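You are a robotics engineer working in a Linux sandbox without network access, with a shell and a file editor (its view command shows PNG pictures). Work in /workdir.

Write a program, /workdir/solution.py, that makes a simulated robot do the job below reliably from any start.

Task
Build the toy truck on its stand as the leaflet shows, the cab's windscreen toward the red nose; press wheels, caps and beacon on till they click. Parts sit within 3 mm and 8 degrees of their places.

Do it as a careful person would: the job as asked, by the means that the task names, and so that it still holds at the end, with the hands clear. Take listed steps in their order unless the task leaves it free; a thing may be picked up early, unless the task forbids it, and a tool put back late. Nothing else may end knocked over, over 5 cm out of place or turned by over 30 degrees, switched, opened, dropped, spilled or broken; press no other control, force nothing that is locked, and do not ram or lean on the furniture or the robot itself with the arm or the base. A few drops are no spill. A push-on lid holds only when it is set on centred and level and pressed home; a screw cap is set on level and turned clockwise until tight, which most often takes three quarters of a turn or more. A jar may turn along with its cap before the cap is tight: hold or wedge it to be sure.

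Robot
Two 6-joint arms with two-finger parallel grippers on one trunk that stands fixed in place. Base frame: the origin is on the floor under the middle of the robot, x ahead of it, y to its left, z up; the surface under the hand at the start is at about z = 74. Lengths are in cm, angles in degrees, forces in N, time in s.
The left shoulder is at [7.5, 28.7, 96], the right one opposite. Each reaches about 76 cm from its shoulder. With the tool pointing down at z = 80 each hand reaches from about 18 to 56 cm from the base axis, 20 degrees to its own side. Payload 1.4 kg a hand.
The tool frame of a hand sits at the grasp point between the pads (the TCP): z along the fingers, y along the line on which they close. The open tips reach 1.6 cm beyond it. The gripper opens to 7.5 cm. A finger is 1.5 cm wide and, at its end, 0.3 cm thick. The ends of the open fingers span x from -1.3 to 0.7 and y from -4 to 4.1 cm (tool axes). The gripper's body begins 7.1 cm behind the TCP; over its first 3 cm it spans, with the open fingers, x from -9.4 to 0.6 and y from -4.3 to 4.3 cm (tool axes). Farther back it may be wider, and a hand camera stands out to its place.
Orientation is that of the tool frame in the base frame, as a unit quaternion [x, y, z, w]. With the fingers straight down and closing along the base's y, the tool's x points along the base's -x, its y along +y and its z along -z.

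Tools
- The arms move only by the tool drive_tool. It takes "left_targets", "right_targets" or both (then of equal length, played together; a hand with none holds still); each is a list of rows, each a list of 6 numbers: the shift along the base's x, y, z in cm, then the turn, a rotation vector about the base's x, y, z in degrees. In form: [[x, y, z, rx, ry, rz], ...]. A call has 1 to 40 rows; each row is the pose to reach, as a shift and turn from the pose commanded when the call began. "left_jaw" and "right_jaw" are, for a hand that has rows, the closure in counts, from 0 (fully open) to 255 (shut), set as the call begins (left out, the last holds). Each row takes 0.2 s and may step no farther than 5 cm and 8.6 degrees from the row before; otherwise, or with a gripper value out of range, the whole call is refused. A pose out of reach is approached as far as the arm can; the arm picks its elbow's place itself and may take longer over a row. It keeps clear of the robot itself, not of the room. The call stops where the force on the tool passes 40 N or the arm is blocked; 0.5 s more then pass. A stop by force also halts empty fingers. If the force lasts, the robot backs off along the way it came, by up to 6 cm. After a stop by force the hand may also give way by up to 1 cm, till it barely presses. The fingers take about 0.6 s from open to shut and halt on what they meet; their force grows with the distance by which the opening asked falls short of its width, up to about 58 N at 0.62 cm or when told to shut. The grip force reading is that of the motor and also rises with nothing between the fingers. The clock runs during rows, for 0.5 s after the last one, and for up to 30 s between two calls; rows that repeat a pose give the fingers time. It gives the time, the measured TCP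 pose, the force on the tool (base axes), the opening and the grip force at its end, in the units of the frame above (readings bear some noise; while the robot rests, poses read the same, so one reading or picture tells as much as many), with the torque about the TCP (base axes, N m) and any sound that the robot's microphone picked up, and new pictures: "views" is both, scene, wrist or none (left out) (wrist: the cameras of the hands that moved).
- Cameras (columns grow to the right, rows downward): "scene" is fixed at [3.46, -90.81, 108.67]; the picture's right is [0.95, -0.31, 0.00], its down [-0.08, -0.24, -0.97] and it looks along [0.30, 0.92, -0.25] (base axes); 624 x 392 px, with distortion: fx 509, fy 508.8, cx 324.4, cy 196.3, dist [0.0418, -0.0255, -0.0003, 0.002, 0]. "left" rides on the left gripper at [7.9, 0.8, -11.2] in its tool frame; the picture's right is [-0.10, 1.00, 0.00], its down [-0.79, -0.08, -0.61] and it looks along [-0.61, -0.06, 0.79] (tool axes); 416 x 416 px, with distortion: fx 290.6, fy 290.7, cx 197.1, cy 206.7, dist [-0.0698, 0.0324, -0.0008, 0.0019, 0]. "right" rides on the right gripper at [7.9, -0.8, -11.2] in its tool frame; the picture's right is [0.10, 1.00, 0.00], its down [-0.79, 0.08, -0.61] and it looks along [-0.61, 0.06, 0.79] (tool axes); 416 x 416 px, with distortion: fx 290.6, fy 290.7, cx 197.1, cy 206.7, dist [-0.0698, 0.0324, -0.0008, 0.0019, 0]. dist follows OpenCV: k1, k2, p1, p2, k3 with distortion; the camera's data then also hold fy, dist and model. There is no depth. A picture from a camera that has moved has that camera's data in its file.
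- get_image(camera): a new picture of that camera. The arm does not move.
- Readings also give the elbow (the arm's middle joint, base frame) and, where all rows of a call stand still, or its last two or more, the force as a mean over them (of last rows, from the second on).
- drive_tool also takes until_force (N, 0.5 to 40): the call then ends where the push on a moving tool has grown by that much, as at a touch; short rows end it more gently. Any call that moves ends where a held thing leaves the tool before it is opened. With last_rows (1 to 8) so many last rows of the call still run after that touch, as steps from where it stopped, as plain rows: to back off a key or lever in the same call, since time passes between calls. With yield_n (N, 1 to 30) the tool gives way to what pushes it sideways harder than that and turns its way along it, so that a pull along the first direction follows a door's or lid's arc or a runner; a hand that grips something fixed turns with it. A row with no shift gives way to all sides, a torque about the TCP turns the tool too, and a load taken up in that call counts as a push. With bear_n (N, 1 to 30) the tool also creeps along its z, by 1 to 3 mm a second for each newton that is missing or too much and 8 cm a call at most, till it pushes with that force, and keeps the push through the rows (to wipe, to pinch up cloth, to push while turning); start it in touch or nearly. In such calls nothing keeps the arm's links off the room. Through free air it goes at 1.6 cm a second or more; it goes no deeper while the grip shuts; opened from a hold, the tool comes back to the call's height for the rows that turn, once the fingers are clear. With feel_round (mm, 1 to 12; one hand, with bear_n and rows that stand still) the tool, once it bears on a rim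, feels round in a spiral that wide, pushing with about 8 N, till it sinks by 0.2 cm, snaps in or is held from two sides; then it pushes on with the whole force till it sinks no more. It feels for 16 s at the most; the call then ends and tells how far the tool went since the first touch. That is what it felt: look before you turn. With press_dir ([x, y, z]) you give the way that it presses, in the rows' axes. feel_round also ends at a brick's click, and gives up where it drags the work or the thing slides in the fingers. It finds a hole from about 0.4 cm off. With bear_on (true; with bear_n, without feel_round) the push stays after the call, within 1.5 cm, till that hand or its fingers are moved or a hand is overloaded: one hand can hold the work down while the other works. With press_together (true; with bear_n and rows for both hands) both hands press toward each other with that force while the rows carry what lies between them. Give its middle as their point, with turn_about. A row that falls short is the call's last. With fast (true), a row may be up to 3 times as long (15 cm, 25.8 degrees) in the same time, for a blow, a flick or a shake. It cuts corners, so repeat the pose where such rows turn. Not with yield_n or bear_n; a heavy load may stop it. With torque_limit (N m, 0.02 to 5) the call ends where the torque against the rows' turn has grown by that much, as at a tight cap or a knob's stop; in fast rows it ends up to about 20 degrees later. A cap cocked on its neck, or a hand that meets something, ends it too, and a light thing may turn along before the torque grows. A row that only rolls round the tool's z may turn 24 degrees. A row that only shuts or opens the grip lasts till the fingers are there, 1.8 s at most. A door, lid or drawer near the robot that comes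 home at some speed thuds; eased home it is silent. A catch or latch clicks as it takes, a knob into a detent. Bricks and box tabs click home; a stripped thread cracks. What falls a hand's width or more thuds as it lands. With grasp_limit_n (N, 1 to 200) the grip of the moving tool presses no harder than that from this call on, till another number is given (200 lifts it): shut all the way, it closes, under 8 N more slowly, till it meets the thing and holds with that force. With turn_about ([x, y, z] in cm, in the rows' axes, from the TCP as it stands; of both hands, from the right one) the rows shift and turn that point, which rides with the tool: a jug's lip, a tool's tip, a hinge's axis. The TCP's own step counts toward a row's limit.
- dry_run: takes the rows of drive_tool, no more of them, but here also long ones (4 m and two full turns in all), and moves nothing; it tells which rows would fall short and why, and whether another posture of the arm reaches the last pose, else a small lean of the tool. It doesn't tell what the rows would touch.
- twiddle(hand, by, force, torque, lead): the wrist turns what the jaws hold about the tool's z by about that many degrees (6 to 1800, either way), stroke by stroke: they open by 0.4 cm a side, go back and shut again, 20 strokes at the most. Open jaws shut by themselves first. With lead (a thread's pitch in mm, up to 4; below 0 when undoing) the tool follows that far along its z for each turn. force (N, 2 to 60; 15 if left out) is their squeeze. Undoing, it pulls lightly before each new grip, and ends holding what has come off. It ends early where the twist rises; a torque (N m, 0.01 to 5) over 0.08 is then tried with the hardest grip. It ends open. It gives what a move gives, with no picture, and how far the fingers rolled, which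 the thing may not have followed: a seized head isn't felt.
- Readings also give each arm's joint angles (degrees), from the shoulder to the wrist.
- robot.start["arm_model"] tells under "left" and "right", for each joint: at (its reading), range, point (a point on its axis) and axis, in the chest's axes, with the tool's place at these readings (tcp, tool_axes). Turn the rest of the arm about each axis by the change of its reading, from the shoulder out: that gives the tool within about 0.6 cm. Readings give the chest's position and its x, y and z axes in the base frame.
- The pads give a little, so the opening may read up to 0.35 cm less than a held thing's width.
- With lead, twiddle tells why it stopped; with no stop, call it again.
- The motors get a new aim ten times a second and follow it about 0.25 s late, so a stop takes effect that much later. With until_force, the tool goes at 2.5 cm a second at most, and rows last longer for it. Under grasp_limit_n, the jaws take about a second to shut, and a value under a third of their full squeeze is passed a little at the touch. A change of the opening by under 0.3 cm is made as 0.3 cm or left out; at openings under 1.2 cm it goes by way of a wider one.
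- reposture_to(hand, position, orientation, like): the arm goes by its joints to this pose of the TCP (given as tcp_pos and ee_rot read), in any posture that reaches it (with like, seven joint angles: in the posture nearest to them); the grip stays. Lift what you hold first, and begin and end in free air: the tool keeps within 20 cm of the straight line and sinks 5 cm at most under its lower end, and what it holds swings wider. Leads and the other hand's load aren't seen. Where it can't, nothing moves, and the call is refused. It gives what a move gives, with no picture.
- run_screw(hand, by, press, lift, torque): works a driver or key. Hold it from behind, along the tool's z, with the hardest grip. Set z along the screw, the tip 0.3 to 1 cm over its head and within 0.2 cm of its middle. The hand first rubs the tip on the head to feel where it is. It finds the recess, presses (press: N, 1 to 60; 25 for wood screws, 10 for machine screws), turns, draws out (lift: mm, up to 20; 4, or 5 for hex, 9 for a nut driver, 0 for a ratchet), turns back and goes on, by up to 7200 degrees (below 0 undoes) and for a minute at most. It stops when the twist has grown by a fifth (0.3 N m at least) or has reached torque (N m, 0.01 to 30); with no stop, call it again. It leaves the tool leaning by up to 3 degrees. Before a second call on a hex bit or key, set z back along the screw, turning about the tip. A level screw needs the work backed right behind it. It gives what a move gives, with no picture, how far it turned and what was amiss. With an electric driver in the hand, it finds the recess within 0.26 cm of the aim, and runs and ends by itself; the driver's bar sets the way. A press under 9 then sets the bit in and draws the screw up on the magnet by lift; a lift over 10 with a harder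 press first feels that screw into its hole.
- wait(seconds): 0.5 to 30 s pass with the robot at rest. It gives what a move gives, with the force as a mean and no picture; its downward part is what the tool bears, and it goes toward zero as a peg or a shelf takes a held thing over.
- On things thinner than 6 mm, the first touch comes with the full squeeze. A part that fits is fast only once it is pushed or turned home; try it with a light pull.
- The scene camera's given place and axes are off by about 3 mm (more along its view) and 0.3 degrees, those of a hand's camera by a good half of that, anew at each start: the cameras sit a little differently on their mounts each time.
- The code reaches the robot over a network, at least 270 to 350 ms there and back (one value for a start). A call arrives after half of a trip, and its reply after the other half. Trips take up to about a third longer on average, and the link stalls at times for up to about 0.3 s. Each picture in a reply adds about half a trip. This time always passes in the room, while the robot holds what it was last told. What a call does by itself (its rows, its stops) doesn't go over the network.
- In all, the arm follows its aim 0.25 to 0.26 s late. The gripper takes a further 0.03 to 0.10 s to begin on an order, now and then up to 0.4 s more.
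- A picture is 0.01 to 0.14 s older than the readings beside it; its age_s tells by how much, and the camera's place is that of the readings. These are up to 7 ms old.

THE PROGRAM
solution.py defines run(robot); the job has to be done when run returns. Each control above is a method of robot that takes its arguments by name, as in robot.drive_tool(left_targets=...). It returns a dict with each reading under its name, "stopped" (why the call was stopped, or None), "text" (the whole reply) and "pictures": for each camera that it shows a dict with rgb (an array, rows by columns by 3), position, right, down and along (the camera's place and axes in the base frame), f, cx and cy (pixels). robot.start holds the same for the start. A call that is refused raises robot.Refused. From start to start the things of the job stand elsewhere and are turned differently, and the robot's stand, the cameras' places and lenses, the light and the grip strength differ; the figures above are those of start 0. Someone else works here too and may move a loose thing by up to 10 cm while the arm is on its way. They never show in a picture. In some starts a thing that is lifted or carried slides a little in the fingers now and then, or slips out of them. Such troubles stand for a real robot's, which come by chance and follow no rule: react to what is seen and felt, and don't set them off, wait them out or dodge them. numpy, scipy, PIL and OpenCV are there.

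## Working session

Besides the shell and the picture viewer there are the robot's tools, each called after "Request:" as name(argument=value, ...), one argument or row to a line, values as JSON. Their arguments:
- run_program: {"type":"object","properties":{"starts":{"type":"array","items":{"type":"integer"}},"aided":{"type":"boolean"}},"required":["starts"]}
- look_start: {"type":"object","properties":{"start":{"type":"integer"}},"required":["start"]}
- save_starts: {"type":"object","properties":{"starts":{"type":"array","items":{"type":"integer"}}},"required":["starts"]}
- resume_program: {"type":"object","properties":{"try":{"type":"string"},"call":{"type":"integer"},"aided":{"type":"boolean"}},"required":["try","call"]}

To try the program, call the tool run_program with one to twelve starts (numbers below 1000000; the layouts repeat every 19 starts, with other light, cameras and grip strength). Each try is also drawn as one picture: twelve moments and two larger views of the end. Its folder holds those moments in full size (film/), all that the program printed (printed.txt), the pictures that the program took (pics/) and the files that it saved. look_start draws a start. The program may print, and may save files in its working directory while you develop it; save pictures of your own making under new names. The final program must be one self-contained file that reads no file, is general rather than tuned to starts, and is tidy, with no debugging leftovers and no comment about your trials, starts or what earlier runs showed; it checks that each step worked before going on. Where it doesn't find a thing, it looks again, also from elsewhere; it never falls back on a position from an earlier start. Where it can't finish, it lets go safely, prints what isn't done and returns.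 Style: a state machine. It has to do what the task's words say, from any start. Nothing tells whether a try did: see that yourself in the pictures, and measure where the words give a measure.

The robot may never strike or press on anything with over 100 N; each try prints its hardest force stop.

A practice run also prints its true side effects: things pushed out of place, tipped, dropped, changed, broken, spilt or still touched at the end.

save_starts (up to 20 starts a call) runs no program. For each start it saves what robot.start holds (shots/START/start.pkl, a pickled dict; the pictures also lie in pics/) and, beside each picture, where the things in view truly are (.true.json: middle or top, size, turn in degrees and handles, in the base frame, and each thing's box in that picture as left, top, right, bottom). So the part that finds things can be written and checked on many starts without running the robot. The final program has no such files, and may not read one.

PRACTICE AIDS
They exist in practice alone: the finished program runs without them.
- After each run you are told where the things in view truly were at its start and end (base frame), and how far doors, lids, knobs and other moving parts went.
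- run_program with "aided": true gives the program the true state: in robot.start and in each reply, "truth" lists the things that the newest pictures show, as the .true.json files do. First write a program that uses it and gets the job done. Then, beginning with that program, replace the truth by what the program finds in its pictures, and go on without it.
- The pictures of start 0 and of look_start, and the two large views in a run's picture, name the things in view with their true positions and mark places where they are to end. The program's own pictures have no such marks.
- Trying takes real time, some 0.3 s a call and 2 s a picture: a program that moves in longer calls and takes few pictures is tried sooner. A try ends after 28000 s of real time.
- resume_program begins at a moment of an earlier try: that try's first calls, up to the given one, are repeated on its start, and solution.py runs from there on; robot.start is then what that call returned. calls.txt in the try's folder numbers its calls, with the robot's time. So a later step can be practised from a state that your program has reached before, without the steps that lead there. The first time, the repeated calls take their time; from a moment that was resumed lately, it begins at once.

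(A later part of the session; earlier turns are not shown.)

```bash
cd /workdir && cat src/k_job.py
```

```text
# ---------------------------------------------------------------- the job

class Job:
    """A state machine: each state is a method that gives the next one, and a setback leads to recover."""

    SURVEY = [(13, -15), (15, 3), (31, 6), (29, -14), (44, -13), (44, 5)]
    SEARCH = [(0, 0), (0, -9), (-7, 3), (7, 3), (-7, -3), (7, -3)]
    PECKS = [(0, 0), (0, 0), (0, -1), (0, 1), (1, 0), (-1, 0)]
    PATIENCE = 12

    def __init__(self, robot):
        self.scene = Scene(robot.start)
        self.hands = {name: Hand(robot, self.scene, name) for name in SIDES}
        self.hand = self.hands['right']
        self.steps, self.tour = [], []
        self.failures = self.sweeps = self.clicks = self.follows = 0
        self.seats = self.seat = self.thing = self.move = self.spin = self.first_sight = None
        for hand in self.hands.values():
            hand.take(robot.start)
            self.scene.check_fingers(hand.view)

    def run(self, state):
        while state:
            try:
                state = state()
            except Setback as setback:
                print('Setback: %s.' % setback)
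                self.failures += 1
                state = self.recover if self.failures < self.PATIENCE + 3 else self.finish

    # ------------------------------------------------------------ helpers

    def use(self, name):
        """Makes one hand the working one and parks the other."""
        for hand in self.hands.values():
            if hand.name != name:
                self.hand = hand
                hand.park()
        self.hand = self.hands[name]
        return self.hand

    def nearer(self, point):
        """The hand to look at a point with: the working one, unless the point is far on the other side."""
        side = self.hand.side * (1 if self.hand.side * point[1] > -8 else -1)
        return self.use('left' if side > 0 else 'right')

    def wanted(self):
        """The kinds of which not all parts are known."""
        return [kind for kind in LOOSE_KINDS if sum(thing.sure for thing in self.scene.of_kind(kind)) < kind.count]

    def reach(self):
        """How far off the mat parts are looked for."""
        return 9 + 6 * self.sweeps

    def glance(self, point, distance, steepness, azimuth=None, kinds=None, keen=False):
        view = self.hand.look_at(point, distance, steepness * DEG, None if azimuth is None else azimuth * DEG)
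        if view:
            self.scene.check_fingers(view)
            if not self.scene.leaflet:
                self.scene.find_leaflet(view)
            self.scene.discover(view, self.wanted() if kinds is None else kinds, self.reach(), keen)
        return view

    def bearing(self, point):
        """The direction, in degrees, from the working arm's shoulder to a point."""
        return np.arctan2(point[1] - self.hand.side * SHOULDER[1], point[0] - SHOULDER[0]) / DEG

    def loose(self):
        return [thing for thing in self.scene.of_kind(self.seats[0].kind) if not thing.fitted]

    def aim(self, frame):
        """The tool's pose at which the held part has this pose; a round one may spin to suit the planned grasp."""
        grip = self.hand.grip
        if self.thing.kind.spun:
            planned = inverse(self.move.grasp)
            grip = pose(grip[:3, 3], swing(planned[:3, 2], grip[:3, 2]) @ planned[:3, :3])
        return frame @ inverse(grip)

    def before(self, short, offset=0.0):
        """The tool's pose with the held part this far short of its seat."""
        return self.aim(shifted(self.seat.pose(short, self.move.lean) @ self.spin, offset))

    def slipped_out(self):
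        return self.hand.opening < self.move.width - 0.45

    def watch_load(self):
        """Follows the held part in the last picture, in case it has slid in the fingers."""
        hand = self.hand
        if self.slipped_out():
            raise Setback('the %s slipped out of the fingers' % self.thing)
        fit = hand.view.fits.get(self.thing)
        if fit and fit.expected > 8 and (fit.quality + fit.match < 1.3 or fit.surprise > 12):
            lever = carry(fit.frame[:3, 3] - apply(hand.tool, EZ))
            slide = lever @ spread([0.1, 0.01, 0.4], [1, 10, 1], axes_from(hand.tool[:3, 1], -EZ)) @ lever.T
            if self.scene.relocate(hand.view, self.thing, slide, self.first_sight):
                self.first_sight = hand.view

    def watch_base(self):
        """Makes sure in the last picture that the thing which is to take the part is still in its own seat."""
        base, view = self.seat.base, self.hand.view
        fit = view.fits.get(base.thing)
        if base.base and fit and fit.expected > 20 and fit.quality < 0.35:
            moved = self.scene.relocate(view, base.thing, spread(0.3, 12))
            if not base.holds(self.scene.frame(base.thing)) or not moved and fit.quality < 0.2:
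                base.done = False
                raise Setback('the %s may have left its place' % base.thing)

    def allow_slip(self):
        self.scene.belief.loosen(self.thing, spread([0.02, 0.002, 0.02], [0.1, 0.7, 0.1]))

    def let_go(self, parent, doubt, frame=None):
        """Opens the fingers and lifts the hand; the part is expected to stay, or to settle in the given pose."""
        hand, belief = self.hand, self.scene.belief
        belief.hand_over(self.thing, parent)
        if frame is not None:
            belief.put(self.thing, inverse(self.scene.frame(parent)) @ frame, np.zeros((6, 6)), parent)
        belief.loosen(self.thing, doubt)
        hand.load = None
        hand.jaws(min(self.move.width + 0.6, OPEN))
        hand.rise(look=True)

    def vacate(self, seat):
        """Takes a seat, and all that rests on its part, to be empty again."""
        for other in sum(self.steps, []):
            if other.base is seat and other.thing:
                self.vacate(other)
        self.scene.belief.hand_over(seat.thing, None)
        seat.thing.fitted = seat.thing.sure = seat.done = False
        seat.thing = None

    def sits(self, seat):
        """Looks, from more than one side if need be, whether a part is in its seat. A white cap shows by hiding its post."""
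        scene, thing = self.scene, seat.thing
        for azimuth in (None, 50, -50, 0):
            if azimuth is not None or thing is not self.thing:
                point = scene.frame(thing)[:3, 3]
                self.nearer(point)
                scene.belief.loosen(thing, spread(0.05, 1.5))
                if not self.glance(point, 17, 60, self.bearing(point) + (azimuth or 0), []):
                    continue
            view = self.hand.view
            if seat.kind is CAP:
                if scene.shows_post(view, apply(seat.pose(), (0, 0, 0.1)), thing) == np.False_:
                    return True
                continue
            if thing in view.fits:
                scene.relocate(view, thing, spread(0.3, 10))
            if self.hand.sees(thing) and seat.holds(scene.frame(thing)):
                return True
        return False

    # ------------------------------------------------------------ finding things

    def find_chassis(self):
        for name, point in (('right', (45, -3)), ('left', (50, 3)), ('right', (38, -10)), ('left', (40, 8))):
            view = self.use(name).look_at(np.r_[point, CHASSIS_LEVEL], 36, 68 * DEG, 0)
            if view and self.scene.find_chassis(view):
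                self.steps = leaflet_steps(self.scene)
                self.tour = list(self.first_tour())
                return self.survey
        return self.finish

    def first_tour(self):
        """Each hand looks at the chassis from several sides, which calibrates it, and then over its half of the table."""
        for name in ('right', 'left'):
            side = SIDES[name]
            for distance, steepness, azimuth in ((28, 68, -20), (22, 50, -60), (22, 45, 10), (20, 70, -90)):
                yield name, ON_STAND[:3, 3], distance, steepness, side * azimuth, []
            yield name, ON_RESTS[:3, 3], 26, 75, 0
            for along, across in self.SURVEY:
                yield name, (-side * along, across, 0), 27, 72, 0

    def survey(self):
        """Takes the pictures of the first tour, and then looks again where a part that is still missing showed in part."""
        scene = self.scene
        while self.tour:
            name, point, *sight = self.tour.pop(0)
            self.use(name)
            self.glance(apply(scene.frame(scene.mat), point), *sight)
        while self.follows < 10:
            self.follows += 1
            hint = scene.take_hint([kind for kind in LOOSE_KINDS if len(scene.of_kind(kind)) < kind.count], self.reach())
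            if hint:
                self.nearer(hint[1])
                self.glance(hint[1], 24, 70, self.bearing(hint[1]))
        return self.choose

    def choose(self):
        """Takes up the first step of the leaflet that is not done."""
        if self.tour:
            return self.survey
        self.seats = next(filter(None, ([seat for seat in step if not seat.done] for step in self.steps)), None)
        if not self.seats or self.failures >= self.PATIENCE:
            return self.finish
        for seat in self.seats:
            if seat.thing:
                self.seat, self.thing = seat, None
                return self.check
        if not self.loose():
            return self.search
        self.thing = max(self.loose(), key=lambda thing: thing.quality + 0.1 * min(thing.sightings, 3) - 0.3 * thing.troubles)
        return self.study

    def search(self):
        """Looks for a missing part: first where there was a sign of one, then all over the table."""
        scene, kind = self.scene, self.seats[0].kind
        hint = scene.take_hint([kind], self.reach())
        if hint:
            views = [(hint[1], 24, 0), (hint[1], 19, 60), (hint[1], 19, -60)]
        else:
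            offset = np.array(self.SEARCH[self.sweeps % len(self.SEARCH)])
            views = [(apply(scene.frame(scene.mat), (*(offset + (-side * along, across)), 0)), 24, (50, -50, 0)[self.sweeps % 3])
                     for side in (self.hand.side, -self.hand.side) for along, across in [(0, -12), (5, 8)] + self.SURVEY]
            self.sweeps += 1
            self.failures += 2
        for point, distance, azimuth in views:
            self.nearer(point)
            self.glance(point, distance, 70, self.bearing(point) + azimuth, [kind], keen=bool(hint))
            if self.loose():
                break
        return self.choose

    def study(self):
        """Looks closely at the part till two pictures agree on it and, if it has a hole, on which end that is."""
        scene, thing = self.scene, self.thing
        self.nearer(scene.frame(thing)[:3, 3])
        for azimuth in (-40, 40, -90, 90, 0):
            frame = scene.frame(thing)
            bearing, steepness = self.bearing(frame[:3, 3]) + azimuth, 62
            if thing.kind in HOLLOW and not thing.ends_known and abs(frame[2, 2]) < 0.6 and azimuth:
                along = np.arctan2(frame[1, 2], frame[0, 2]) / DEG
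                bearing, steepness = bearing + (along - bearing + 90) % 180 - 90, 45
            view = self.glance(frame[:3, 3], 19, steepness, bearing)
            if thing not in scene.things:
                return self.choose
            if view and scene.review(view, thing):
                if thing.kind in HOLLOW and not thing.ends_known:
                    scene.check_ends(view, thing)
                if thing.kind not in HOLLOW or thing.ends_known:
                    thing.sure = True
                    scene.settle(thing)
                    return self.plan
            if thing.misses > 1:
                break
        scene.forget(thing)
        raise Setback('the %s is not to be seen clearly' % thing)

    def plan(self):
        self.move = Planner(self.scene, self.thing, self.seats, self.failures).plan()
        if not self.move:
            self.thing.troubles += 1
            raise Setback('no way to take the %s' % self.thing)
        self.seat = self.move.seat
        return self.pick

    # ------------------------------------------------------------ carrying

    def pick(self):
        scene, thing, move = self.scene, self.thing, self.move
        scene.belief.values[thing] = scene.belief.values[thing] @ inverse(scene.frame(thing)) @ move.source
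        hand = self.use(move.hand)
        hand.hover(shifted(scene.frame(thing) @ move.grasp, 3.5 * EZ), look=True, opening=move.opening)
        if thing not in scene.things or thing.misses:
            return self.study if thing in scene.things else self.choose
        hand.take_slack(-EZ)
        hand.approach(shifted(scene.frame(thing) @ move.grasp, 1.3 * EZ), -EZ, 2.0, look=True)
        if thing not in scene.things:
            raise Setback('the %s is gone' % thing)
        hand.approach(scene.frame(thing) @ move.grasp, -EZ, 1.3)
        hand.jaws(0)
        if not -0.45 < hand.opening - move.width < 0.2:
            hand.jaws(move.opening)
            thing.troubles += 1
            scene.belief.loosen(thing, spread(0.5, 15))
            raise Setback('the fingers missed the %s' % thing)
        scene.grasp(hand.name, thing, move.grasp[:3, 1])
        hand.load = thing
        thing.carries += 1
        self.failures += thing.carries > 4
        self.first_sight = hand.look()
        hand.rise(look=True)
        self.watch_load()
        return self.bring if move.seat else self.put_down

    def put_down(self):
        """Sets the part down on the mat, to take it again in a better way."""
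        hand, target = self.hand, self.move.target
        self.allow_slip()
        hand.hover(self.aim(shifted(target, 2 * EZ)), look=True)
        self.watch_load()
        hand.take_slack(-EZ)
        hand.advance(self.aim(target), 0.5)
        self.let_go(None, spread(0.2, 10))
        return self.study if self.thing in self.scene.things else self.choose

    def bring(self):
        """Carries the part to a point above the mouth of its seat."""
        hand, seat = self.hand, self.seat
        self.spin = inverse(seat.pose(seat.short, self.move.lean)) @ self.move.target
        self.allow_slip()
        hand.hover(shifted(self.before(seat.stroke + 1.0), seat.lift * EZ), look=True)
        self.watch_load()
        self.watch_base()
        hand.take_slack(seat.inward)
        return self.insert

    def line_up(self, offset):
        """Brings the part up to the mouth, again and again, till the pictures show it in line."""
        hand, seat, shape = self.hand, self.seat, self.thing.shape
        doubts = 0
        for attempt in range(7):
            hand.approach(self.before(seat.stroke + 0.3, offset), seat.inward, sway=0.2, look=True)
            self.watch_load()
            self.watch_base()
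            error = twist_between(hand.tool, self.before(seat.stroke + 0.3, offset))
            points = apply(self.scene.frame(self.thing), -shape.half[2:, None] * EZ if self.thing.kind.spun else shape.corners)
            misses = np.cross(error[:3] + np.cross(error[3:], points - hand.tool[:3, 3]), seat.inward)
            placed = hand.view.anchored or hand.sees(self.scene.chassis)
            if placed and np.linalg.norm(misses, axis=1).max() < 0.04 + 0.004 * shape.radius + 0.012 * attempt:
                return
            doubts += not placed or attempt > 0 and error[:3] @ seat.inward > 0.25
            if doubts > 1:
                break
        raise Setback('the %s does not line up with its place' % self.thing)

    def slides_in(self, offset):
        """Pushes the part in by stages, so lightly that it stops at what it meets. Tells whether it went all the way."""
        hand, seat, scene = self.hand, self.seat, self.scene
        home = seat.pose()[:3, 3]
        for stage in seat.stages:
            self.allow_touch()
            hand.advance(self.before(stage, offset), look=True)
            place = scene.frame(self.thing)[:3, 3]
            left = max((home - place) @ seat.inward, (seat.pose()[:3, 3] - place) @ seat.inward)
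            aside = np.linalg.norm(np.cross(place - seat.pose()[:3, 3], seat.inward))
            if left > max(stage, seat.short) + 0.28 or aside > 0.4 or self.slipped_out():
                return False
        return True

    def allow_touch(self):
        """Allows for the light things of the truck to give way to a touch."""
        self.scene.jostle(0.5)
        if self.seat.kind is WHEEL:
            self.scene.belief.loosen(self.seat.base.thing, spread([0.03, 0.07, 0.02], [2.5, 0.2, 0.7]))

    def insert(self):
        """Lines the part up and slides it in; where it is held up, it backs off and tries a little aside."""
        hand, seat = self.hand, self.seat
        self.clicks = hand.clicks
        for peck in self.PECKS:
            offset = self.scene.frame(seat.base.thing)[:3, :2] @ peck * 0.08
            self.line_up(offset)
            if self.slides_in(offset):
                if seat.kind in (CAP, BEACON):
                    self.push_home(self.before(0.1, offset), hand.grip[:3, 3])
                return self.release
            hand.advance(self.before(seat.stroke + 0.6, offset), 0.5)
            self.allow_touch()
            self.allow_slip()
        raise Setback('the %s does not go in' % self.thing)

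    def release(self):
        seat, thing = self.seat, self.thing
        seat.thing, thing.fitted = thing, True
        seat.clicked, seat.presses = self.hand.clicks > self.clicks, 0
        self.allow_touch()
        short = seat.short if seat.push_fit and not seat.clicked else 0
        self.let_go(seat.base.thing, spread(0.04, 1) if seat.clicked else spread(0.1, 3), seat.pose(short) @ self.spin)
        return self.check

    def check(self):
        """Makes sure by sight that the part sits in its seat."""
        seat = self.seat
        if not self.sits(seat):
            self.vacate(seat)
            raise Setback('the %s does not sit in its place' % seat.kind)
        self.thing = seat.thing
        if seat.push_fit and not seat.clicked and (seat.presses < 2 or seat.left(self.scene.frame(seat.thing)) > 0.1):
            return self.squeeze if seat.kind is WHEEL else self.press
        seat.done, self.failures, self.sweeps = True, 0, 0
        return self.choose

    # ------------------------------------------------------------ pressing home

    def come_down(self, poses, opening, without):
        """Brings a hand to just above the best of these poses, and gives that pose in the frame of the seat's base."""
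        scene, base = self.scene, self.seat.base.thing
        name, tool = best_pose(scene, poses, opening, without, self.hand.name)
        local = inverse(scene.frame(base)) @ tool
        hand = self.use(name)
        hand.hover(shifted(tool, 3 * EZ), look=True, opening=opening)
        hand.take_slack(-EZ)
        hand.approach(shifted(scene.frame(base) @ local, 1.2 * EZ), -EZ, 1.8, look=True)
        return local

    def squeeze(self):
        """Presses a wheel onto its axle between the fingers, so that nothing pushes on the truck."""
        scene, seat = self.scene, self.seat
        local = self.come_down(squeezing_poses(seat), 5.2, [seat.thing, seat.base.thing])
        hand = self.hand
        hand.approach(scene.frame(seat.base.thing) @ local, -EZ, 1.2)
        self.clicks = hand.clicks
        hand.jaws(0)
        hand.jaws(5.0)
        return self.pressed()

    def press(self):
        """Presses a cap or the beacon down with the shut fingertips."""
        scene, seat = self.scene, self.seat
        local = self.come_down(pressing_poses(seat), 0, [seat.thing])
        hand, tool = self.hand, scene.frame(seat.base.thing) @ local
        hand.approach(shifted(tool, 0.4 * EZ), -EZ, 0.8)
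        self.clicks = hand.clicks
        hand.advance(tool)
        self.push_home(shifted(tool, -0.1 * EZ), FINGERTIPS)
        return self.pressed()

    def push_home(self, tool, point):
        """Pushes down at a point of the hand, and then harder, till there is a click."""
        for force in (18, 28):
            if self.hand.clicks == self.clicks:
                self.hand.push(tool, point, -force * EZ)

    def pressed(self):
        seat, clicked = self.seat, self.hand.clicks > self.clicks
        seat.clicked, seat.presses = clicked, seat.presses + 1
        self.allow_touch()
        if clicked:
            self.scene.belief.put(seat.thing, seat.frame, spread(0.04, 1), seat.base.thing)
        self.hand.rise(look=True)
        if not clicked:
            raise Setback('the %s did not click' % self.thing)
        return self.check

    # ------------------------------------------------------------ setbacks and the end

    def recover(self):
        """Backs off, and gets the hand empty: a held part goes back to where it was taken."""
        hand, scene = self.hand, self.scene
        if hand.load and self.slipped_out():
            scene.forget(hand.load)
            hand.load = None
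        if hand.tool[2, 3] < CRUISE + 4:
            hand.rise(2.8)
        if not hand.load:
            return self.choose if self.steps else self.find_chassis
        self.thing.troubles += 1
        self.move.target = shifted(self.move.source, 0.1 * EZ)
        return self.put_down

    def finish(self):
        """Takes the hands away, and tells what is not done."""
        for step in self.steps:
            if not all(seat.done for seat in step):
                print('Not done: %d of %d, %s.' % (sum(not seat.done for seat in step), len(step), step[0].kind))
        if not self.steps:
            print('Not done: the chassis was not found.')
        for hand in sorted(self.hands.values(), key=lambda hand: hand is not self.hand):
            with suppress(Setback):
                if hand.load:
                    hand.set_down()
            for _ in range(3):
                with suppress(Setback):
                    hand.park()
                    break
                with suppress(Setback):
                    hand.rise()
        return None
```

```bash
cd /workdir && cat src/g_scene.py
```

```text
# ---------------------------------------------------------------- what lies where

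DECK_LEVEL = 76.5
ON_STAND = pose((0, 0, CHASSIS_LEVEL - MAT_LEVEL))
MAT_CELLS = np.array([(x, y, 0) for x in np.arange(-33, 33.1) for y in np.arange(-18.5, 9.6)])
ON_RESTS = pose((0, -14, DECK_LEVEL - MAT_LEVEL))


def camera_pose(picture):
    left, _, right = np.linalg.svd(np.array([picture['right'], picture['down'], picture['along']], float).T)
    return pose(picture['position'], left @ right)


def read_pose(reading, hand):
    return pose(reading[hand + '_tcp_pos'], Rotation.from_quat(reading[hand + '_ee_rot']).as_matrix())


class Thing:
    """One part in the room. It is sure once close pictures agree on it, and fitted once it is on the truck."""

    def __init__(self, kind):
        self.kind, self.shape = kind, kind.shape
        self.sightings = self.misses = self.troubles = self.carries = 0
        self.quality = 0.0
        self.sure = self.fitted = self.ends_known = False

    def __repr__(self):
        return self.kind.name


class Scene:
    """Follows the arms and all things through the pictures of the hand cameras."""

    GOOD = 0.4

    def __init__(self, start):
        self.belief = Belief()
        self.things, self.lenses, self.mounts, self.openings = [], {}, {}, {}
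        self.hints, self.cover, self.calibrated = [], np.full(len(MAT_CELLS), 0.6), set()
        self.chassis = self.stand = self.mat = self.leaflet = None
        self.read(start)
        for hand in SIDES:
            picture = start['pictures'][hand]
            self.lenses[hand] = Lens(picture)
            self.mounts[hand] = inverse(read_pose(start, hand)) @ camera_pose(picture)
            self.belief.put((hand, 'camera'), self.mounts[hand],
                            spread([0.15, 0.15, 0.25], 0.2, self.mounts[hand][:3, :3]), hand)

    def read(self, reading):
        for hand, side in SIDES.items():
            self.belief.read_joints(hand, arm_joints(side, read_pose(reading, hand)))
            self.openings[hand] = reading[hand + '_grip_width']

    def frame(self, key):
        return self.belief.frame(key)

    def holder(self, thing):
        parent = self.belief.parents[thing]
        return parent if parent in SIDES else None

    def of_kind(self, kind):
        return [thing for thing in self.things if thing.kind is kind]

    def add(self, kind, frame, covariance, parent=None):
        thing = Thing(kind)
        self.things.append(thing)
        self.belief.put(thing, frame, covariance, parent)
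        return thing

    def hint(self, kind, point, merit):
        """Notes a place where a part of this kind may be."""
        near = [hint for hint in self.hints if hint[0] is kind and np.linalg.norm(point - hint[1]) < 2.5]
        if all(merit > hint[2] for hint in near):
            self.hints = [hint for hint in self.hints if not any(hint is other for other in near)] + [(kind, point, merit)]

    def take_hint(self, kinds, reach):
        """The likeliest place for a part of one of these kinds, up to this far off the mat, or None."""
        known = [(thing.shape, inverse(self.frame(thing))) for thing in self.things if thing.sightings > 1 and not thing.fitted]
        hints = [hint for hint in self.hints if hint[0] in kinds and self.off_mat(hint[1]) < reach
                 and all(shape.distance(apply(back, [hint[1]]))[0] > 0.5 for shape, back in known)]
        best = max(hints, key=lambda hint: hint[2] - 0.03 * max(self.off_mat(hint[1]), 0), default=None)
        self.hints = [hint for hint in self.hints if hint is not best]
        return best

    def forget(self, thing):
        self.hint(thing.kind, np.r_[self.frame(thing)[:2, 3], MAT_LEVEL + 1], 1.0 + thing.sure)
        for other in self.things:
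            if self.belief.parents[other] is thing:
                self.belief.hand_over(other, None)
        self.things.remove(thing)
        self.belief.drop(thing)

    def blockers(self, hand, without=None, move=np.eye(4)):
        """What may stand between this hand's camera and a thing; move shifts the truck, its stand and the mat."""
        result = [(PLATFORM, np.eye(4))] + [(thing.shape, move @ self.frame(thing) if thing.fitted else self.frame(thing))
                                            for thing in self.things if thing is not without]
        for other, side in SIDES.items():
            opening = round(self.openings[other], 1)
            if other != hand:
                result.append((hand_shape(side, opening), self.frame(other)))
            elif without != hand:
                result.append((finger_shape(opening), self.frame(hand)))
        return result

    def observe(self, hand, picture):
        """Takes in a picture: corrects the camera's pose and the poses of the things in it."""
        tool = camera_pose(picture) @ inverse(self.mounts[hand])
        self.belief.read_joints(hand, arm_joints(SIDES[hand], tool))
        view = View(self.lenses[hand], picture, self.frame((hand, 'camera')))
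        view.hand, view.fits = hand, {}
        view.anchored = bool(self.mat) and self.anchor(view)
        for thing in sorted(self.things, key=lambda thing: (not thing.sure, thing is not self.chassis, -thing.shape.radius)):
            if not (thing is self.mat and view.anchored or thing in (self.mat, self.stand) and hand not in self.calibrated):
                self.track(view, thing)
                if not view.anchored and thing in view.fits and view.fits[thing].taken:
                    view.anchored = self.anchor(view)
        for thing in [thing for thing in self.things if not thing.fitted and not self.holder(thing)]:
            if thing.misses > (2.5 if thing.sure else min(thing.sightings, 2) - 0.1):
                self.forget(thing)
        if view.anchored:
            self.note_cover(view)
        return view

    def note_cover(self, view):
        """Keeps track of where the mat was last seen bare."""
        points = apply(self.frame(self.mat), MAT_CELLS)
        index = np.flatnonzero(unit(view.camera[:3, 3] - points)[:, 2] > 0.45)
        index = index[view.sees(points[index], self.blockers(view.hand, self.mat))]
        if len(index):
            self.cover[index] += 0.5 * ((sample(view.bare, view.project(points[index])[None])[0] < 0.3) - self.cover[index])

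    def anchor(self, view):
        """Places the camera by the mat's grid, unless one line might be taken for the next. Tells whether it did."""
        guess, camera, eye = self.frame(self.mat), (view.hand, 'camera'), view.camera[:3, 3]
        others = self.blockers(view.hand, self.mat)
        lines = Lines(view, GRID, guess, 0, others)
        if len(lines.points) < 8:
            return False
        middle = apply(guess, lines.points.mean(axis=0))
        slide = (np.eye(3) - np.outer(middle - eye, EZ) / (middle - eye)[2]) @ carry(middle - guess[:3, 3])[:3]
        doubt, lever = self.belief.doubt(self.mat, camera), carry(guess[:3, 3] - eye)
        leeway = 1.45 - 2.5 * np.sqrt(np.linalg.eigvalsh(slide @ doubt @ slide.T).max())
        fits = [Fit(GRID, guess, doubt + lever @ spread(0.1, 0.5) @ lever.T, [view], others, (3, 1.5, 0.8, 0.5), guess @ pose(shift))
                for shift in (np.zeros(3), lines.nearest_shift(guess)) if np.abs(shift).max() < leeway]
        fit = max(fits, key=lambda fit: fit.support, default=None)
        if not fit or fit.support < 4 or Lines(view, GRID, fit.frame, 0, others).contrast() < 2:
            return False
        step, quality = self.grid_step(view, fit.frame)
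        if quality < 0.45 and view.hand not in self.calibrated:
            return False
        self.calibrated.add(view.hand)
        if step.any():
            self.belief.loosen_arm(view.hand, 2.0)
            fit = Fit(GRID, guess, doubt + spread(2, 0.5), [view], others, (0.8, 0.5), fit.frame @ pose(step))
        change, floor = twist_between(guess, fit.frame), lever @ spread(0.012, 0.04) @ lever.T
        if change @ np.linalg.solve(doubt + fit.covariance + floor, change) > 40:
            self.belief.loosen_arm(view.hand)
        self.accept(view, self.mat, fit, floor)
        return True

    def grid_step(self, view, grid):
        """By how many squares the chassis shows a fit of the grid to be off, and how well the chassis then fits."""
        def quality(step):
            move = grid @ pose(step) @ inverse(self.frame(self.mat))
            others = self.blockers(view.hand, self.chassis, move)
            fit = Fit(CHASSIS.shape, move @ self.frame(self.chassis), spread(0.08, 1), [view], others, (1.5, 0.9))
            return fit.quality if fit.expected > 60 else 0

        step, best = np.zeros(3), quality(np.zeros(3))
        if 0 < best < 0.42:
            rated = [(quality(np.array(other)), np.array(other)) for other in product((-2, 0, 2), (-2, 0, 2), (0,)) if any(other)]
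            rival, other = max(rated, key=lambda item: item[0])
            if rival > max(0.45, best + 0.12):
                step, best = other, rival
        return step, best

    def track(self, view, thing):
        guess = self.frame(thing)
        if not self.in_sight(view, guess, thing.shape):
            return
        if thing not in (self.stand, self.mat):
            self.belief.loosen(thing, spread(0.005, 0.05))
        others = self.blockers(view.hand, thing)
        doubt = self.belief.doubt(thing, (view.hand, 'camera'))
        fit = self.search(view, thing.shape, guess, doubt, others)
        for shift, angle, poor in ((0.25, 1.5, 0.45), (1.0, 3, 0.3)) if thing is self.chassis else ():
            if fit.expected > 60 and (fit.surprise > 20 or fit.quality < poor):
                wider = self.search(view, thing.shape, guess, doubt + spread(shift, angle), others)
                if wider.quality > max(self.GOOD, fit.quality + 0.08 * (fit.surprise < 20)) - 0.01:
                    fit = wider
                    self.jostle(4 * shift if view.anchored else 1)
                    if not view.anchored:
                        self.belief.loosen_arm(view.hand, 0.4 * shift)
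        view.fits[thing] = fit
        fit.taken = max(fit.quality, fit.match - 0.2) > self.GOOD and fit.support > 6 and fit.surprise < 40
        if fit.taken:
            self.accept(view, thing, fit)
        elif fit.expected > 14 and thing.kind in LOOSE_KINDS:
            patch = Patch(view, thing.kind, view.project(apply(guess, thing.kind.anchor)), others)
            thing.misses += 1 if patch.filling(guess) < 0.55 else 0.3

    def jostle(self, share=1.0):
        """Allows for the chassis to have moved within the play of its stand."""
        self.belief.loosen(self.chassis, share ** 2 * spread([0.06, 0.06, 0.01], [0.3, 0.1, 1.2]))

    @staticmethod
    def in_sight(view, frame, shape):
        middle = apply(frame, shape.middle)
        depth = (middle - view.camera[:3, 3]) @ view.camera[:3, 2]
        if shape.radius > 20:
            return True
        if not 3 < depth < 30 + 8 * shape.radius:
            return False
        pixel, reach = view.project(middle), view.lens.f * shape.radius / depth
        return (pixel > -reach).all() and (pixel < np.array(view.lens.size) + reach).all()

    @staticmethod
    def search(view, shape, guess, doubt, others):
        """Fits a shape, searching as widely as the doubt about it asks."""
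        distance = np.linalg.norm(apply(guess, shape.middle) - view.camera[:3, 3])
        across = view.camera[:3, :2]
        blur = np.sqrt(np.trace(across.T @ doubt[:3, :3] @ across) / 2) * view.lens.f / distance
        doubt = doubt + spread(0.01, 0.05)
        starts = [guess]
        if blur > 1.5:
            edges = Edges(view, shape, guess, 0, others)
            if len(edges.points):
                shifts = edges.best_shifts(min(3 * blur + 2, 60), 3 if blur > 5 else 1)
                eye = view.camera[:3, 3]
                middle = edges.pixels.mean(axis=0)
                starts = [about(eye, swing(view.rays(middle), view.rays(middle + shift))) @ guess for shift in shifts]
        widths = (6, 4, 2.5, 1.5, 0.9) if blur > 5 else (3, 1.5, 0.9)
        fits = [Fit(shape, guess, doubt, [view], others, widths, start) for start in starts]
        return max(fits, key=lambda fit: fit.support)

    def accept(self, view, key, fit, floor=None):
        """Puts a fit into the filter, trusting it no further than a floor, or than shapes and lenses allow."""
        if floor is None:
            offset = fit.frame[:3, 3] - view.camera[:3, 3]
            distance = np.linalg.norm(offset)
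            depth = 0.04 if key in SIDES else 5.0 if self.holder(key) else 0.006 * distance ** 2 / key.shape.radius
            floor = spread([0.0008 * distance, 0.0008 * distance, max(depth, 0.003 * distance)], 0.15, swing(EZ, unit(offset)))
            floor += spread(0.15, 0.3) * (key is self.mat or key is self.leaflet)
        damping = np.linalg.inv(np.eye(6) + fit.information @ floor)
        self.belief.absorb(key, (view.hand, 'camera'), view.camera, fit.frame, damping @ fit.information,
                           damping @ fit.pull, alone=key is self.leaflet or fit.quality < 0.5 and view.hand in self.calibrated)
        view.camera = self.frame((view.hand, 'camera'))
        if key not in SIDES:
            key.sightings, key.misses, key.quality = key.sightings + 1, 0, fit.quality

    def check_fingers(self, view):
        """Learns how the camera sits on its hand from where it shows the fingertips."""
        shape = finger_shape(round(self.openings[view.hand], 2))
        doubt = self.belief.doubt(view.hand, (view.hand, 'camera'))
        fit = Fit(shape, self.frame(view.hand), doubt, [view], widths=(6, 3, 1.5, 0.9))
        if fit.quality > 0.5:
            self.accept(view, view.hand, fit)
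        return fit

    def blobs(self, view, colour, others):
        """Middle and area of each patch of a colour that no known thing accounts for."""
        mask = (view.share(colour) > 0.5).astype(np.uint8) * view.lens.inside
        for shape, frame in others:
            silhouette(view, shape, frame, mask, 0, rim=5)
        mask = cv2.morphologyEx(mask, cv2.MORPH_CLOSE, np.ones((3, 3), np.uint8))
        mask = cv2.morphologyEx(mask, cv2.MORPH_OPEN, np.ones((3, 3), np.uint8))
        _, _, stats, middles = cv2.connectedComponentsWithStats(mask)
        return [(middle, area) for middle, area in zip(middles[1:], stats[1:, cv2.CC_STAT_AREA]) if area > 15]

    def find_chassis(self, view):
        """Finds the chassis on its stand in a picture from above."""
        others = self.blockers(view.hand)
        blobs = sorted(self.blobs(view, 'red', others), key=lambda blob: -blob[1])[:12]
        wood = cv2.blur(view.share('wood'), (5, 5))
        grid = np.array([[x, y, 0] for x in np.linspace(-9, 7, 12) for y in np.linspace(-3.5, 3.5, 6)])
        ring = np.array([[x, y, -2] for x in np.linspace(-9, 9, 12) for y in (-6.5, 6.5)])
        rated = []
        for pixel, _ in blobs:
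            nose = view.on_level(pixel, CHASSIS_LEVEL)
            for yaw in np.arange(0, 360, 6) * DEG:
                for across in (-3.3, 0, 3.3):
                    frame = flat_pose(*nose, yaw) @ pose((-8.5, across, 0))
                    inside, around = (view.project(apply(frame, points))[None] for points in (grid, ring))
                    rated.append((sample(wood, inside).mean() * sample(view.share('mat'), around).mean(), frame))
        fits = []
        for _, guess in sorted(rated, key=lambda item: -item[0])[:4]:
            fits.append(self.search(view, CHASSIS.shape, guess, spread([1, 1, 2], 4), others))
        best = max(fits, key=lambda fit: fit.support, default=None)
        if best is None or best.quality < 0.33 or best.expected < 90:
            return False
        level = flat_pose(*best.frame[:2, 3], MAT_LEVEL, yaw_of(best.frame))
        self.mat = self.add(MAT, level, spread([10, 10, 0.001], [0.001, 0.001, 20]))
        self.stand = self.add(STAND, ON_STAND, spread(0.02, 0.05), self.mat)
        self.chassis = self.add(CHASSIS, ON_STAND, spread([0.05, 0.05, 0.015], [0.1, 0.05, 0.5]), self.mat)
        for thing in self.things:
            thing.fitted = thing.sure = True
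        doubt = self.belief.doubt(self.chassis, (view.hand, 'camera'))
        self.accept(view, self.chassis, Fit(CHASSIS.shape, level @ ON_STAND, doubt, [view], others, (1.5, 0.9), best.frame))
        self.anchor(view)
        return True

    def find_deck(self, view):
        """Looks for the deck on its rests."""
        rests, others = self.frame(self.mat) @ ON_RESTS, self.blockers(view.hand)
        own = spread([0.5, 0.5, 0.05], [1, 1, 3])
        doubt = own + self.belief.doubt(self.mat, (view.hand, 'camera'))
        guesses = [rests @ flat_pose(0, 0, 0, yaw) for yaw in (0, np.pi)]
        fit, guess = max(((self.search(view, DECK.shape, guess, doubt, others), guess) for guess in guesses),
                         key=lambda item: item[0].support)
        if fit.quality > 0.45 and fit.support > 60 and fit.surprise < 25:
            fit.guess, fit.own = guess, own
            self.adopt(view, self.add(DECK, guess, own), fit)

    def find_leaflet(self, view):
        """Looks for the leaflet behind the mat; till it is found, a wide one is assumed."""
        others, mat = self.blockers(view.hand), self.frame(self.mat)
        doubt = spread([2, 2, 0.2], [1, 1, 4], mat[:3, :3])
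        fits = [Fit(LEAFLET.shape, mat @ flat_pose(x, y, TABLE_LEVEL - MAT_LEVEL, 0), doubt, [view], others,
                    (12, 8, 4, 2, 1)) for x in np.arange(-10, 11, 2) for y in (13.5, 16)]
        fits = [fit for fit in fits if fit.quality > 0.65 and fit.support > 25 and fit.surprise < 12
                and np.linalg.eigvalsh(fit.covariance[:2, :2]).max() < 0.5 ** 2]
        if fits:
            best = max(fits, key=lambda fit: fit.support)
            self.leaflet = self.add(LEAFLET, best.frame, spread([0.7, 0.7, 0.2], [1.5, 1.5, 1.5]))
            self.leaflet.fitted = True

    def off_mat(self, points):
        """How far points lie outside the mat's outline; negative within it."""
        local = apply(inverse(self.frame(self.mat)), points)[..., :2]
        return np.maximum(np.array(MAT_BOX[::2]) - local, local - np.array(MAT_BOX[1::2])).max(axis=-1)

    def resting_guesses(self, view, kind, pixel):
        """The poses in which a part could rest so that its colour shows at this pixel."""
        edge = self.off_mat(view.on_level(pixel, MAT_LEVEL + 0.5))
        levels = [level for level, fits in ((MAT_LEVEL, edge < 1), (TABLE_LEVEL, edge > -1)) if fits]
        for level in [DECK_LEVEL - 0.4] if kind is DECK else levels:
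            for rest, height, yaws in kind.rests:
                for yaw in yaws:
                    rotation = turn(EZ, yaw) @ rest
                    anchor = rotation @ kind.anchor + (0.8 * height * EZ if kind.colour == 'bright' else 0)
                    yield pose(view.on_level(pixel, level + height + anchor[2]) - anchor, rotation)

    def identify(self, view, kind, pixel, others, loose=False, tries=5):
        """Fits of a part to the patch of its colour at this pixel, the likeliest first."""
        point, patch = view.on_level(pixel, MAT_LEVEL + 1), Patch(view, kind, pixel, others)
        guesses = sorted(self.resting_guesses(view, kind, pixel), key=patch.overlap, reverse=True)
        loose = loose or abs(self.off_mat(point)) < kind.shape.radius + 0.5
        own = spread([1, 1, 0.5], [15, 15, 15]) if loose else spread([1, 1, 0.05], [1.5, 1.5, 15])
        lever = carry(point - self.frame(self.mat)[:3, 3])
        doubt = own + lever @ self.belief.doubt(self.mat, (view.hand, 'camera')) @ lever.T
        fits = []
        for guess in guesses[:tries]:
            if patch.overlap(guess) > 0.3:
                fit = Fit(kind.shape, guess, doubt, [view], others, (5, 3, 1.5, 0.9))
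                fit.guess, fit.own, fit.loose, fit.overlap = guess, own, loose, patch.overlap(fit.frame)
                fit.merit = fit.quality + fit.overlap - 0.01 * fit.surprise
                fits.append(fit)
        return sorted(fits, key=lambda fit: -fit.merit)

    def intrudes(self, shape, frame, things):
        """Those of the things that a shape at this pose would be well inside of."""
        points = apply(frame, shape.cloud)
        return [thing for thing in things if thing is not self.mat and np.mean(
            thing.shape.distance(apply(inverse(self.frame(thing)), points)) < (-0.4 if thing.fitted else 0)) > 0.1]

    def discover(self, view, kinds, reach, keen=False):
        """Adds the parts of these kinds that the view shows within reach of the mat; if keen, in odd poses too."""
        if DECK in kinds and not self.of_kind(DECK):
            self.find_deck(view)
        for kind in kinds:
            others = self.blockers(view.hand)
            masks = [item for item in others if item[0] is not MAT.shape]
            for pixel, area in self.blobs(view, kind.colour, masks):
                point = view.on_level(pixel, MAT_LEVEL + 1)
                distance = np.linalg.norm(point - view.camera[:3, 3])
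                size = area * (distance / view.lens.f) ** 2
                if distance > 42 or self.off_mat(point) > reach or not kind.sizes[0] < size < kind.sizes[1]:
                    continue
                fits = self.identify(view, kind, pixel, others)[:1]
                if keen:
                    fits += self.identify(view, kind, pixel, others, loose=True)[:1]
                fit = next((fit for fit in fits if self.convincing(view, kind, fit, others)
                            and not self.intrudes(kind.shape, fit.frame, self.things)), None)
                if fit:
                    thing = self.add(kind, fit.guess, fit.own)
                    self.adopt(view, thing, fit)
                    for other in [other for other in self.things if not other.sure and other.shape.radius < kind.shape.radius]:
                        if self.intrudes(other.shape, self.frame(other), [thing]):
                            self.forget(other)
                    others = self.blockers(view.hand)
                elif fits and fits[0].merit > 0.8 and not keen:
                    self.hint(kind, fits[0].frame[:3, 3], fits[0].merit)

    @staticmethod
    def convincing(view, kind, fit, others):
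        shown = view.sees(apply(fit.frame, kind.shape.cloud), [item for item in others if item[0] is not MAT.shape]).mean()
        return (fit.quality > 0.5 and fit.overlap > 0.6 and fit.support > 6 and fit.surprise < 25
                and shown > (0.6 if kind is DECK or fit.merit > 1.45 and fit.support > 20 else 0.8))

    def adopt(self, view, thing, fit):
        """Begins a thing's estimate anew from a fit."""
        self.belief.put(thing, fit.guess, fit.own)
        thing.sure = thing.ends_known = False
        fit.taken, view.fits[thing] = True, fit
        self.accept(view, thing, fit)

    def review(self, view, thing):
        """Weighs the tracked pose of a loose part against fresh fits. Tells whether it stood."""
        kind, tracked = thing.kind, view.fits.get(thing)
        others, pixel = self.blockers(view.hand, thing), view.project(apply(self.frame(thing), kind.anchor))
        fits = self.identify(view, kind, pixel, others) + self.identify(view, kind, pixel, others, loose=True, tries=2)
        fresh = max(fits, key=lambda fit: fit.merit - 0.06 * fit.loose, default=None)
        if tracked and tracked.taken and (not fresh or thing.kind.apart(fresh.frame, tracked.frame) < 0.35
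                                          or tracked.quality + Patch(view, kind, pixel, others).overlap(tracked.frame) > fresh.merit - 0.07):
            return True
        if fresh and self.convincing(view, kind, fresh, others):
            self.adopt(view, thing, fresh)
        return False

    def relocate(self, view, thing, doubt, earlier=None):
        """Seeks a thing that may have moved by about this much (base axes), and moves it if it is clearly elsewhere.

        A held thing has moved only if the new pose suits this view far better than it suits an earlier one.
        """
        guess, others, tracked = self.frame(thing), self.blockers(view.hand, thing), view.fits.get(thing)
        twists = np.random.default_rng(0).multivariate_normal(np.zeros(6), doubt, 16) * (np.arange(16) > 0)[:, None]
        wide = doubt + self.belief.doubt(thing, (view.hand, 'camera'))
        fits = [Fit(thing.shape, guess, wide, [view], others, (6, 3, 1.5, 0.9), twisted(guess, twist)) for twist in twists]
        fit = max(fits, key=lambda fit: fit.support * (fit.match + fit.quality) * np.exp(-0.01 * fit.surprise))
        before = tracked.quality + tracked.match if tracked and tracked.surprise < 12 else 0.7
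        fit.taken = fit.quality + fit.match > max(before + 0.22, 1.1) and fit.support > 6 and fit.surprise < 25
        if fit.taken and earlier:
            earlier.camera = view.camera
            trials = [Fit(thing.shape, frame, spread(0.01, 0.1), [shown], others, (1.2,))
                      for shown in (view, earlier) for frame in (fit.frame, guess)]
            fit.taken = np.dot([1, -1, -1, 1], [trial.quality + trial.match for trial in trials]) > 0.5
        if fit.taken:
            axes = np.kron(np.eye(2), self.frame(self.belief.parents[thing])[:3, :3])
            self.belief.loosen(thing, axes.T @ doubt @ axes)
            self.accept(view, thing, fit)
            view.fits[thing] = fit
        return fit.taken

    def settle(self, thing):
        """A part that is clear of the mat's edge, and nearly in one of its resting poses, is in that pose."""
        frame, kind = self.frame(thing), thing.kind
        edge = self.off_mat(apply(frame, kind.shape.corners))
        if kind is DECK or edge.min() < 0.1 and edge.max() > -0.1:
            return
        for rest, height, _ in kind.rests:
            up = unit(frame[2, :3] * ([1, 1, 0] if abs(rest[2, 2]) < 0.5 else EZ) + 1e-9) if kind.spun else rest[2]
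            level = height + (MAT_LEVEL if edge.max() < 0 else TABLE_LEVEL)
            settled = pose((*frame[:2, 3], level), swing(frame[:3, :3] @ up, EZ) @ frame[:3, :3])
            change, sureness = twist_between(frame, settled), np.diag([0, 0, 0.03 ** -2, (0.7 * DEG) ** -2, (0.7 * DEG) ** -2, 0])
            if change @ np.linalg.solve(self.belief.doubt(thing, None) + spread(0.06, 2), change) < 12:
                self.belief.absorb(thing, None, np.eye(4), settled, sureness, np.zeros(6), alone=True)
                return

    def shows_post(self, view, top, without):
        """Whether the view shows the bare end of a post at this point; None if it cannot tell."""
        points = top - np.array([0.15, 0.3, 0.45])[:, None] * EZ
        others = [item for item in self.blockers(view.hand, without) if item[0] is not CHASSIS.shape]
        if not view.sees(points, others).all() or np.linalg.norm(top - view.camera[:3, 3]) > 26:
            return None
        shifts = np.array(list(product((-2, 0, 2), repeat=2)))
        return sample(view.share('wood'), view.project(points) + shifts[:, None]).mean(axis=1).max() > 0.6

    def check_ends(self, view, thing):
        """Looks for the hole in the end of a round part that faces the camera, and turns the estimate over if need be."""
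        frame, reach = self.frame(thing), thing.shape.half[2]
        facing = unit(view.camera[:3, 3] - frame[:3, 3]) @ frame[:3, 2]
        spots = [np.c_[circle(radius, count=10), np.full(10, np.sign(facing) * reach)] for radius in (0.08, 0.5)]
        points = apply(frame, np.concatenate(spots))
        if abs(facing) < 0.4 or not view.sees(points, self.blockers(view.hand, thing)).all():
            return
        light = sample(view.smooth, view.project(points)[None])[0].max(axis=1)
        if (np.median(light[:10]) < 0.72 * np.median(light[10:])) == (facing > 0):
            self.belief.values[thing] = self.belief.values[thing] @ pose(rotation=turn(EX, np.pi))
        thing.ends_known = True

    def grasp(self, hand, thing, axis):
        """The fingers have shut on a part: that centres it and turns this axis of it across them."""
        self.belief.hand_over(thing, hand)
        held = self.belief.values[thing]
        axis = unit(held[1, :3] * [1, 1, 0]) if thing.kind.spun else axis
        held = pose(held[:3, 3] * [1, 0, 1], swing(held[:3, :3] @ axis, EY) @ held[:3, :3])
        self.belief.values[thing] = held
        self.belief.loosen(thing, spread([0.06, 1, 0.03], [20, 1.5, 20]))
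        self.belief.absorb(thing, hand, np.eye(4), held, np.diag([0, 0.02 ** -2, 0, (0.5 * DEG) ** -2, 0, (0.5 * DEG) ** -2]),
                           np.zeros(6), alone=True)
```

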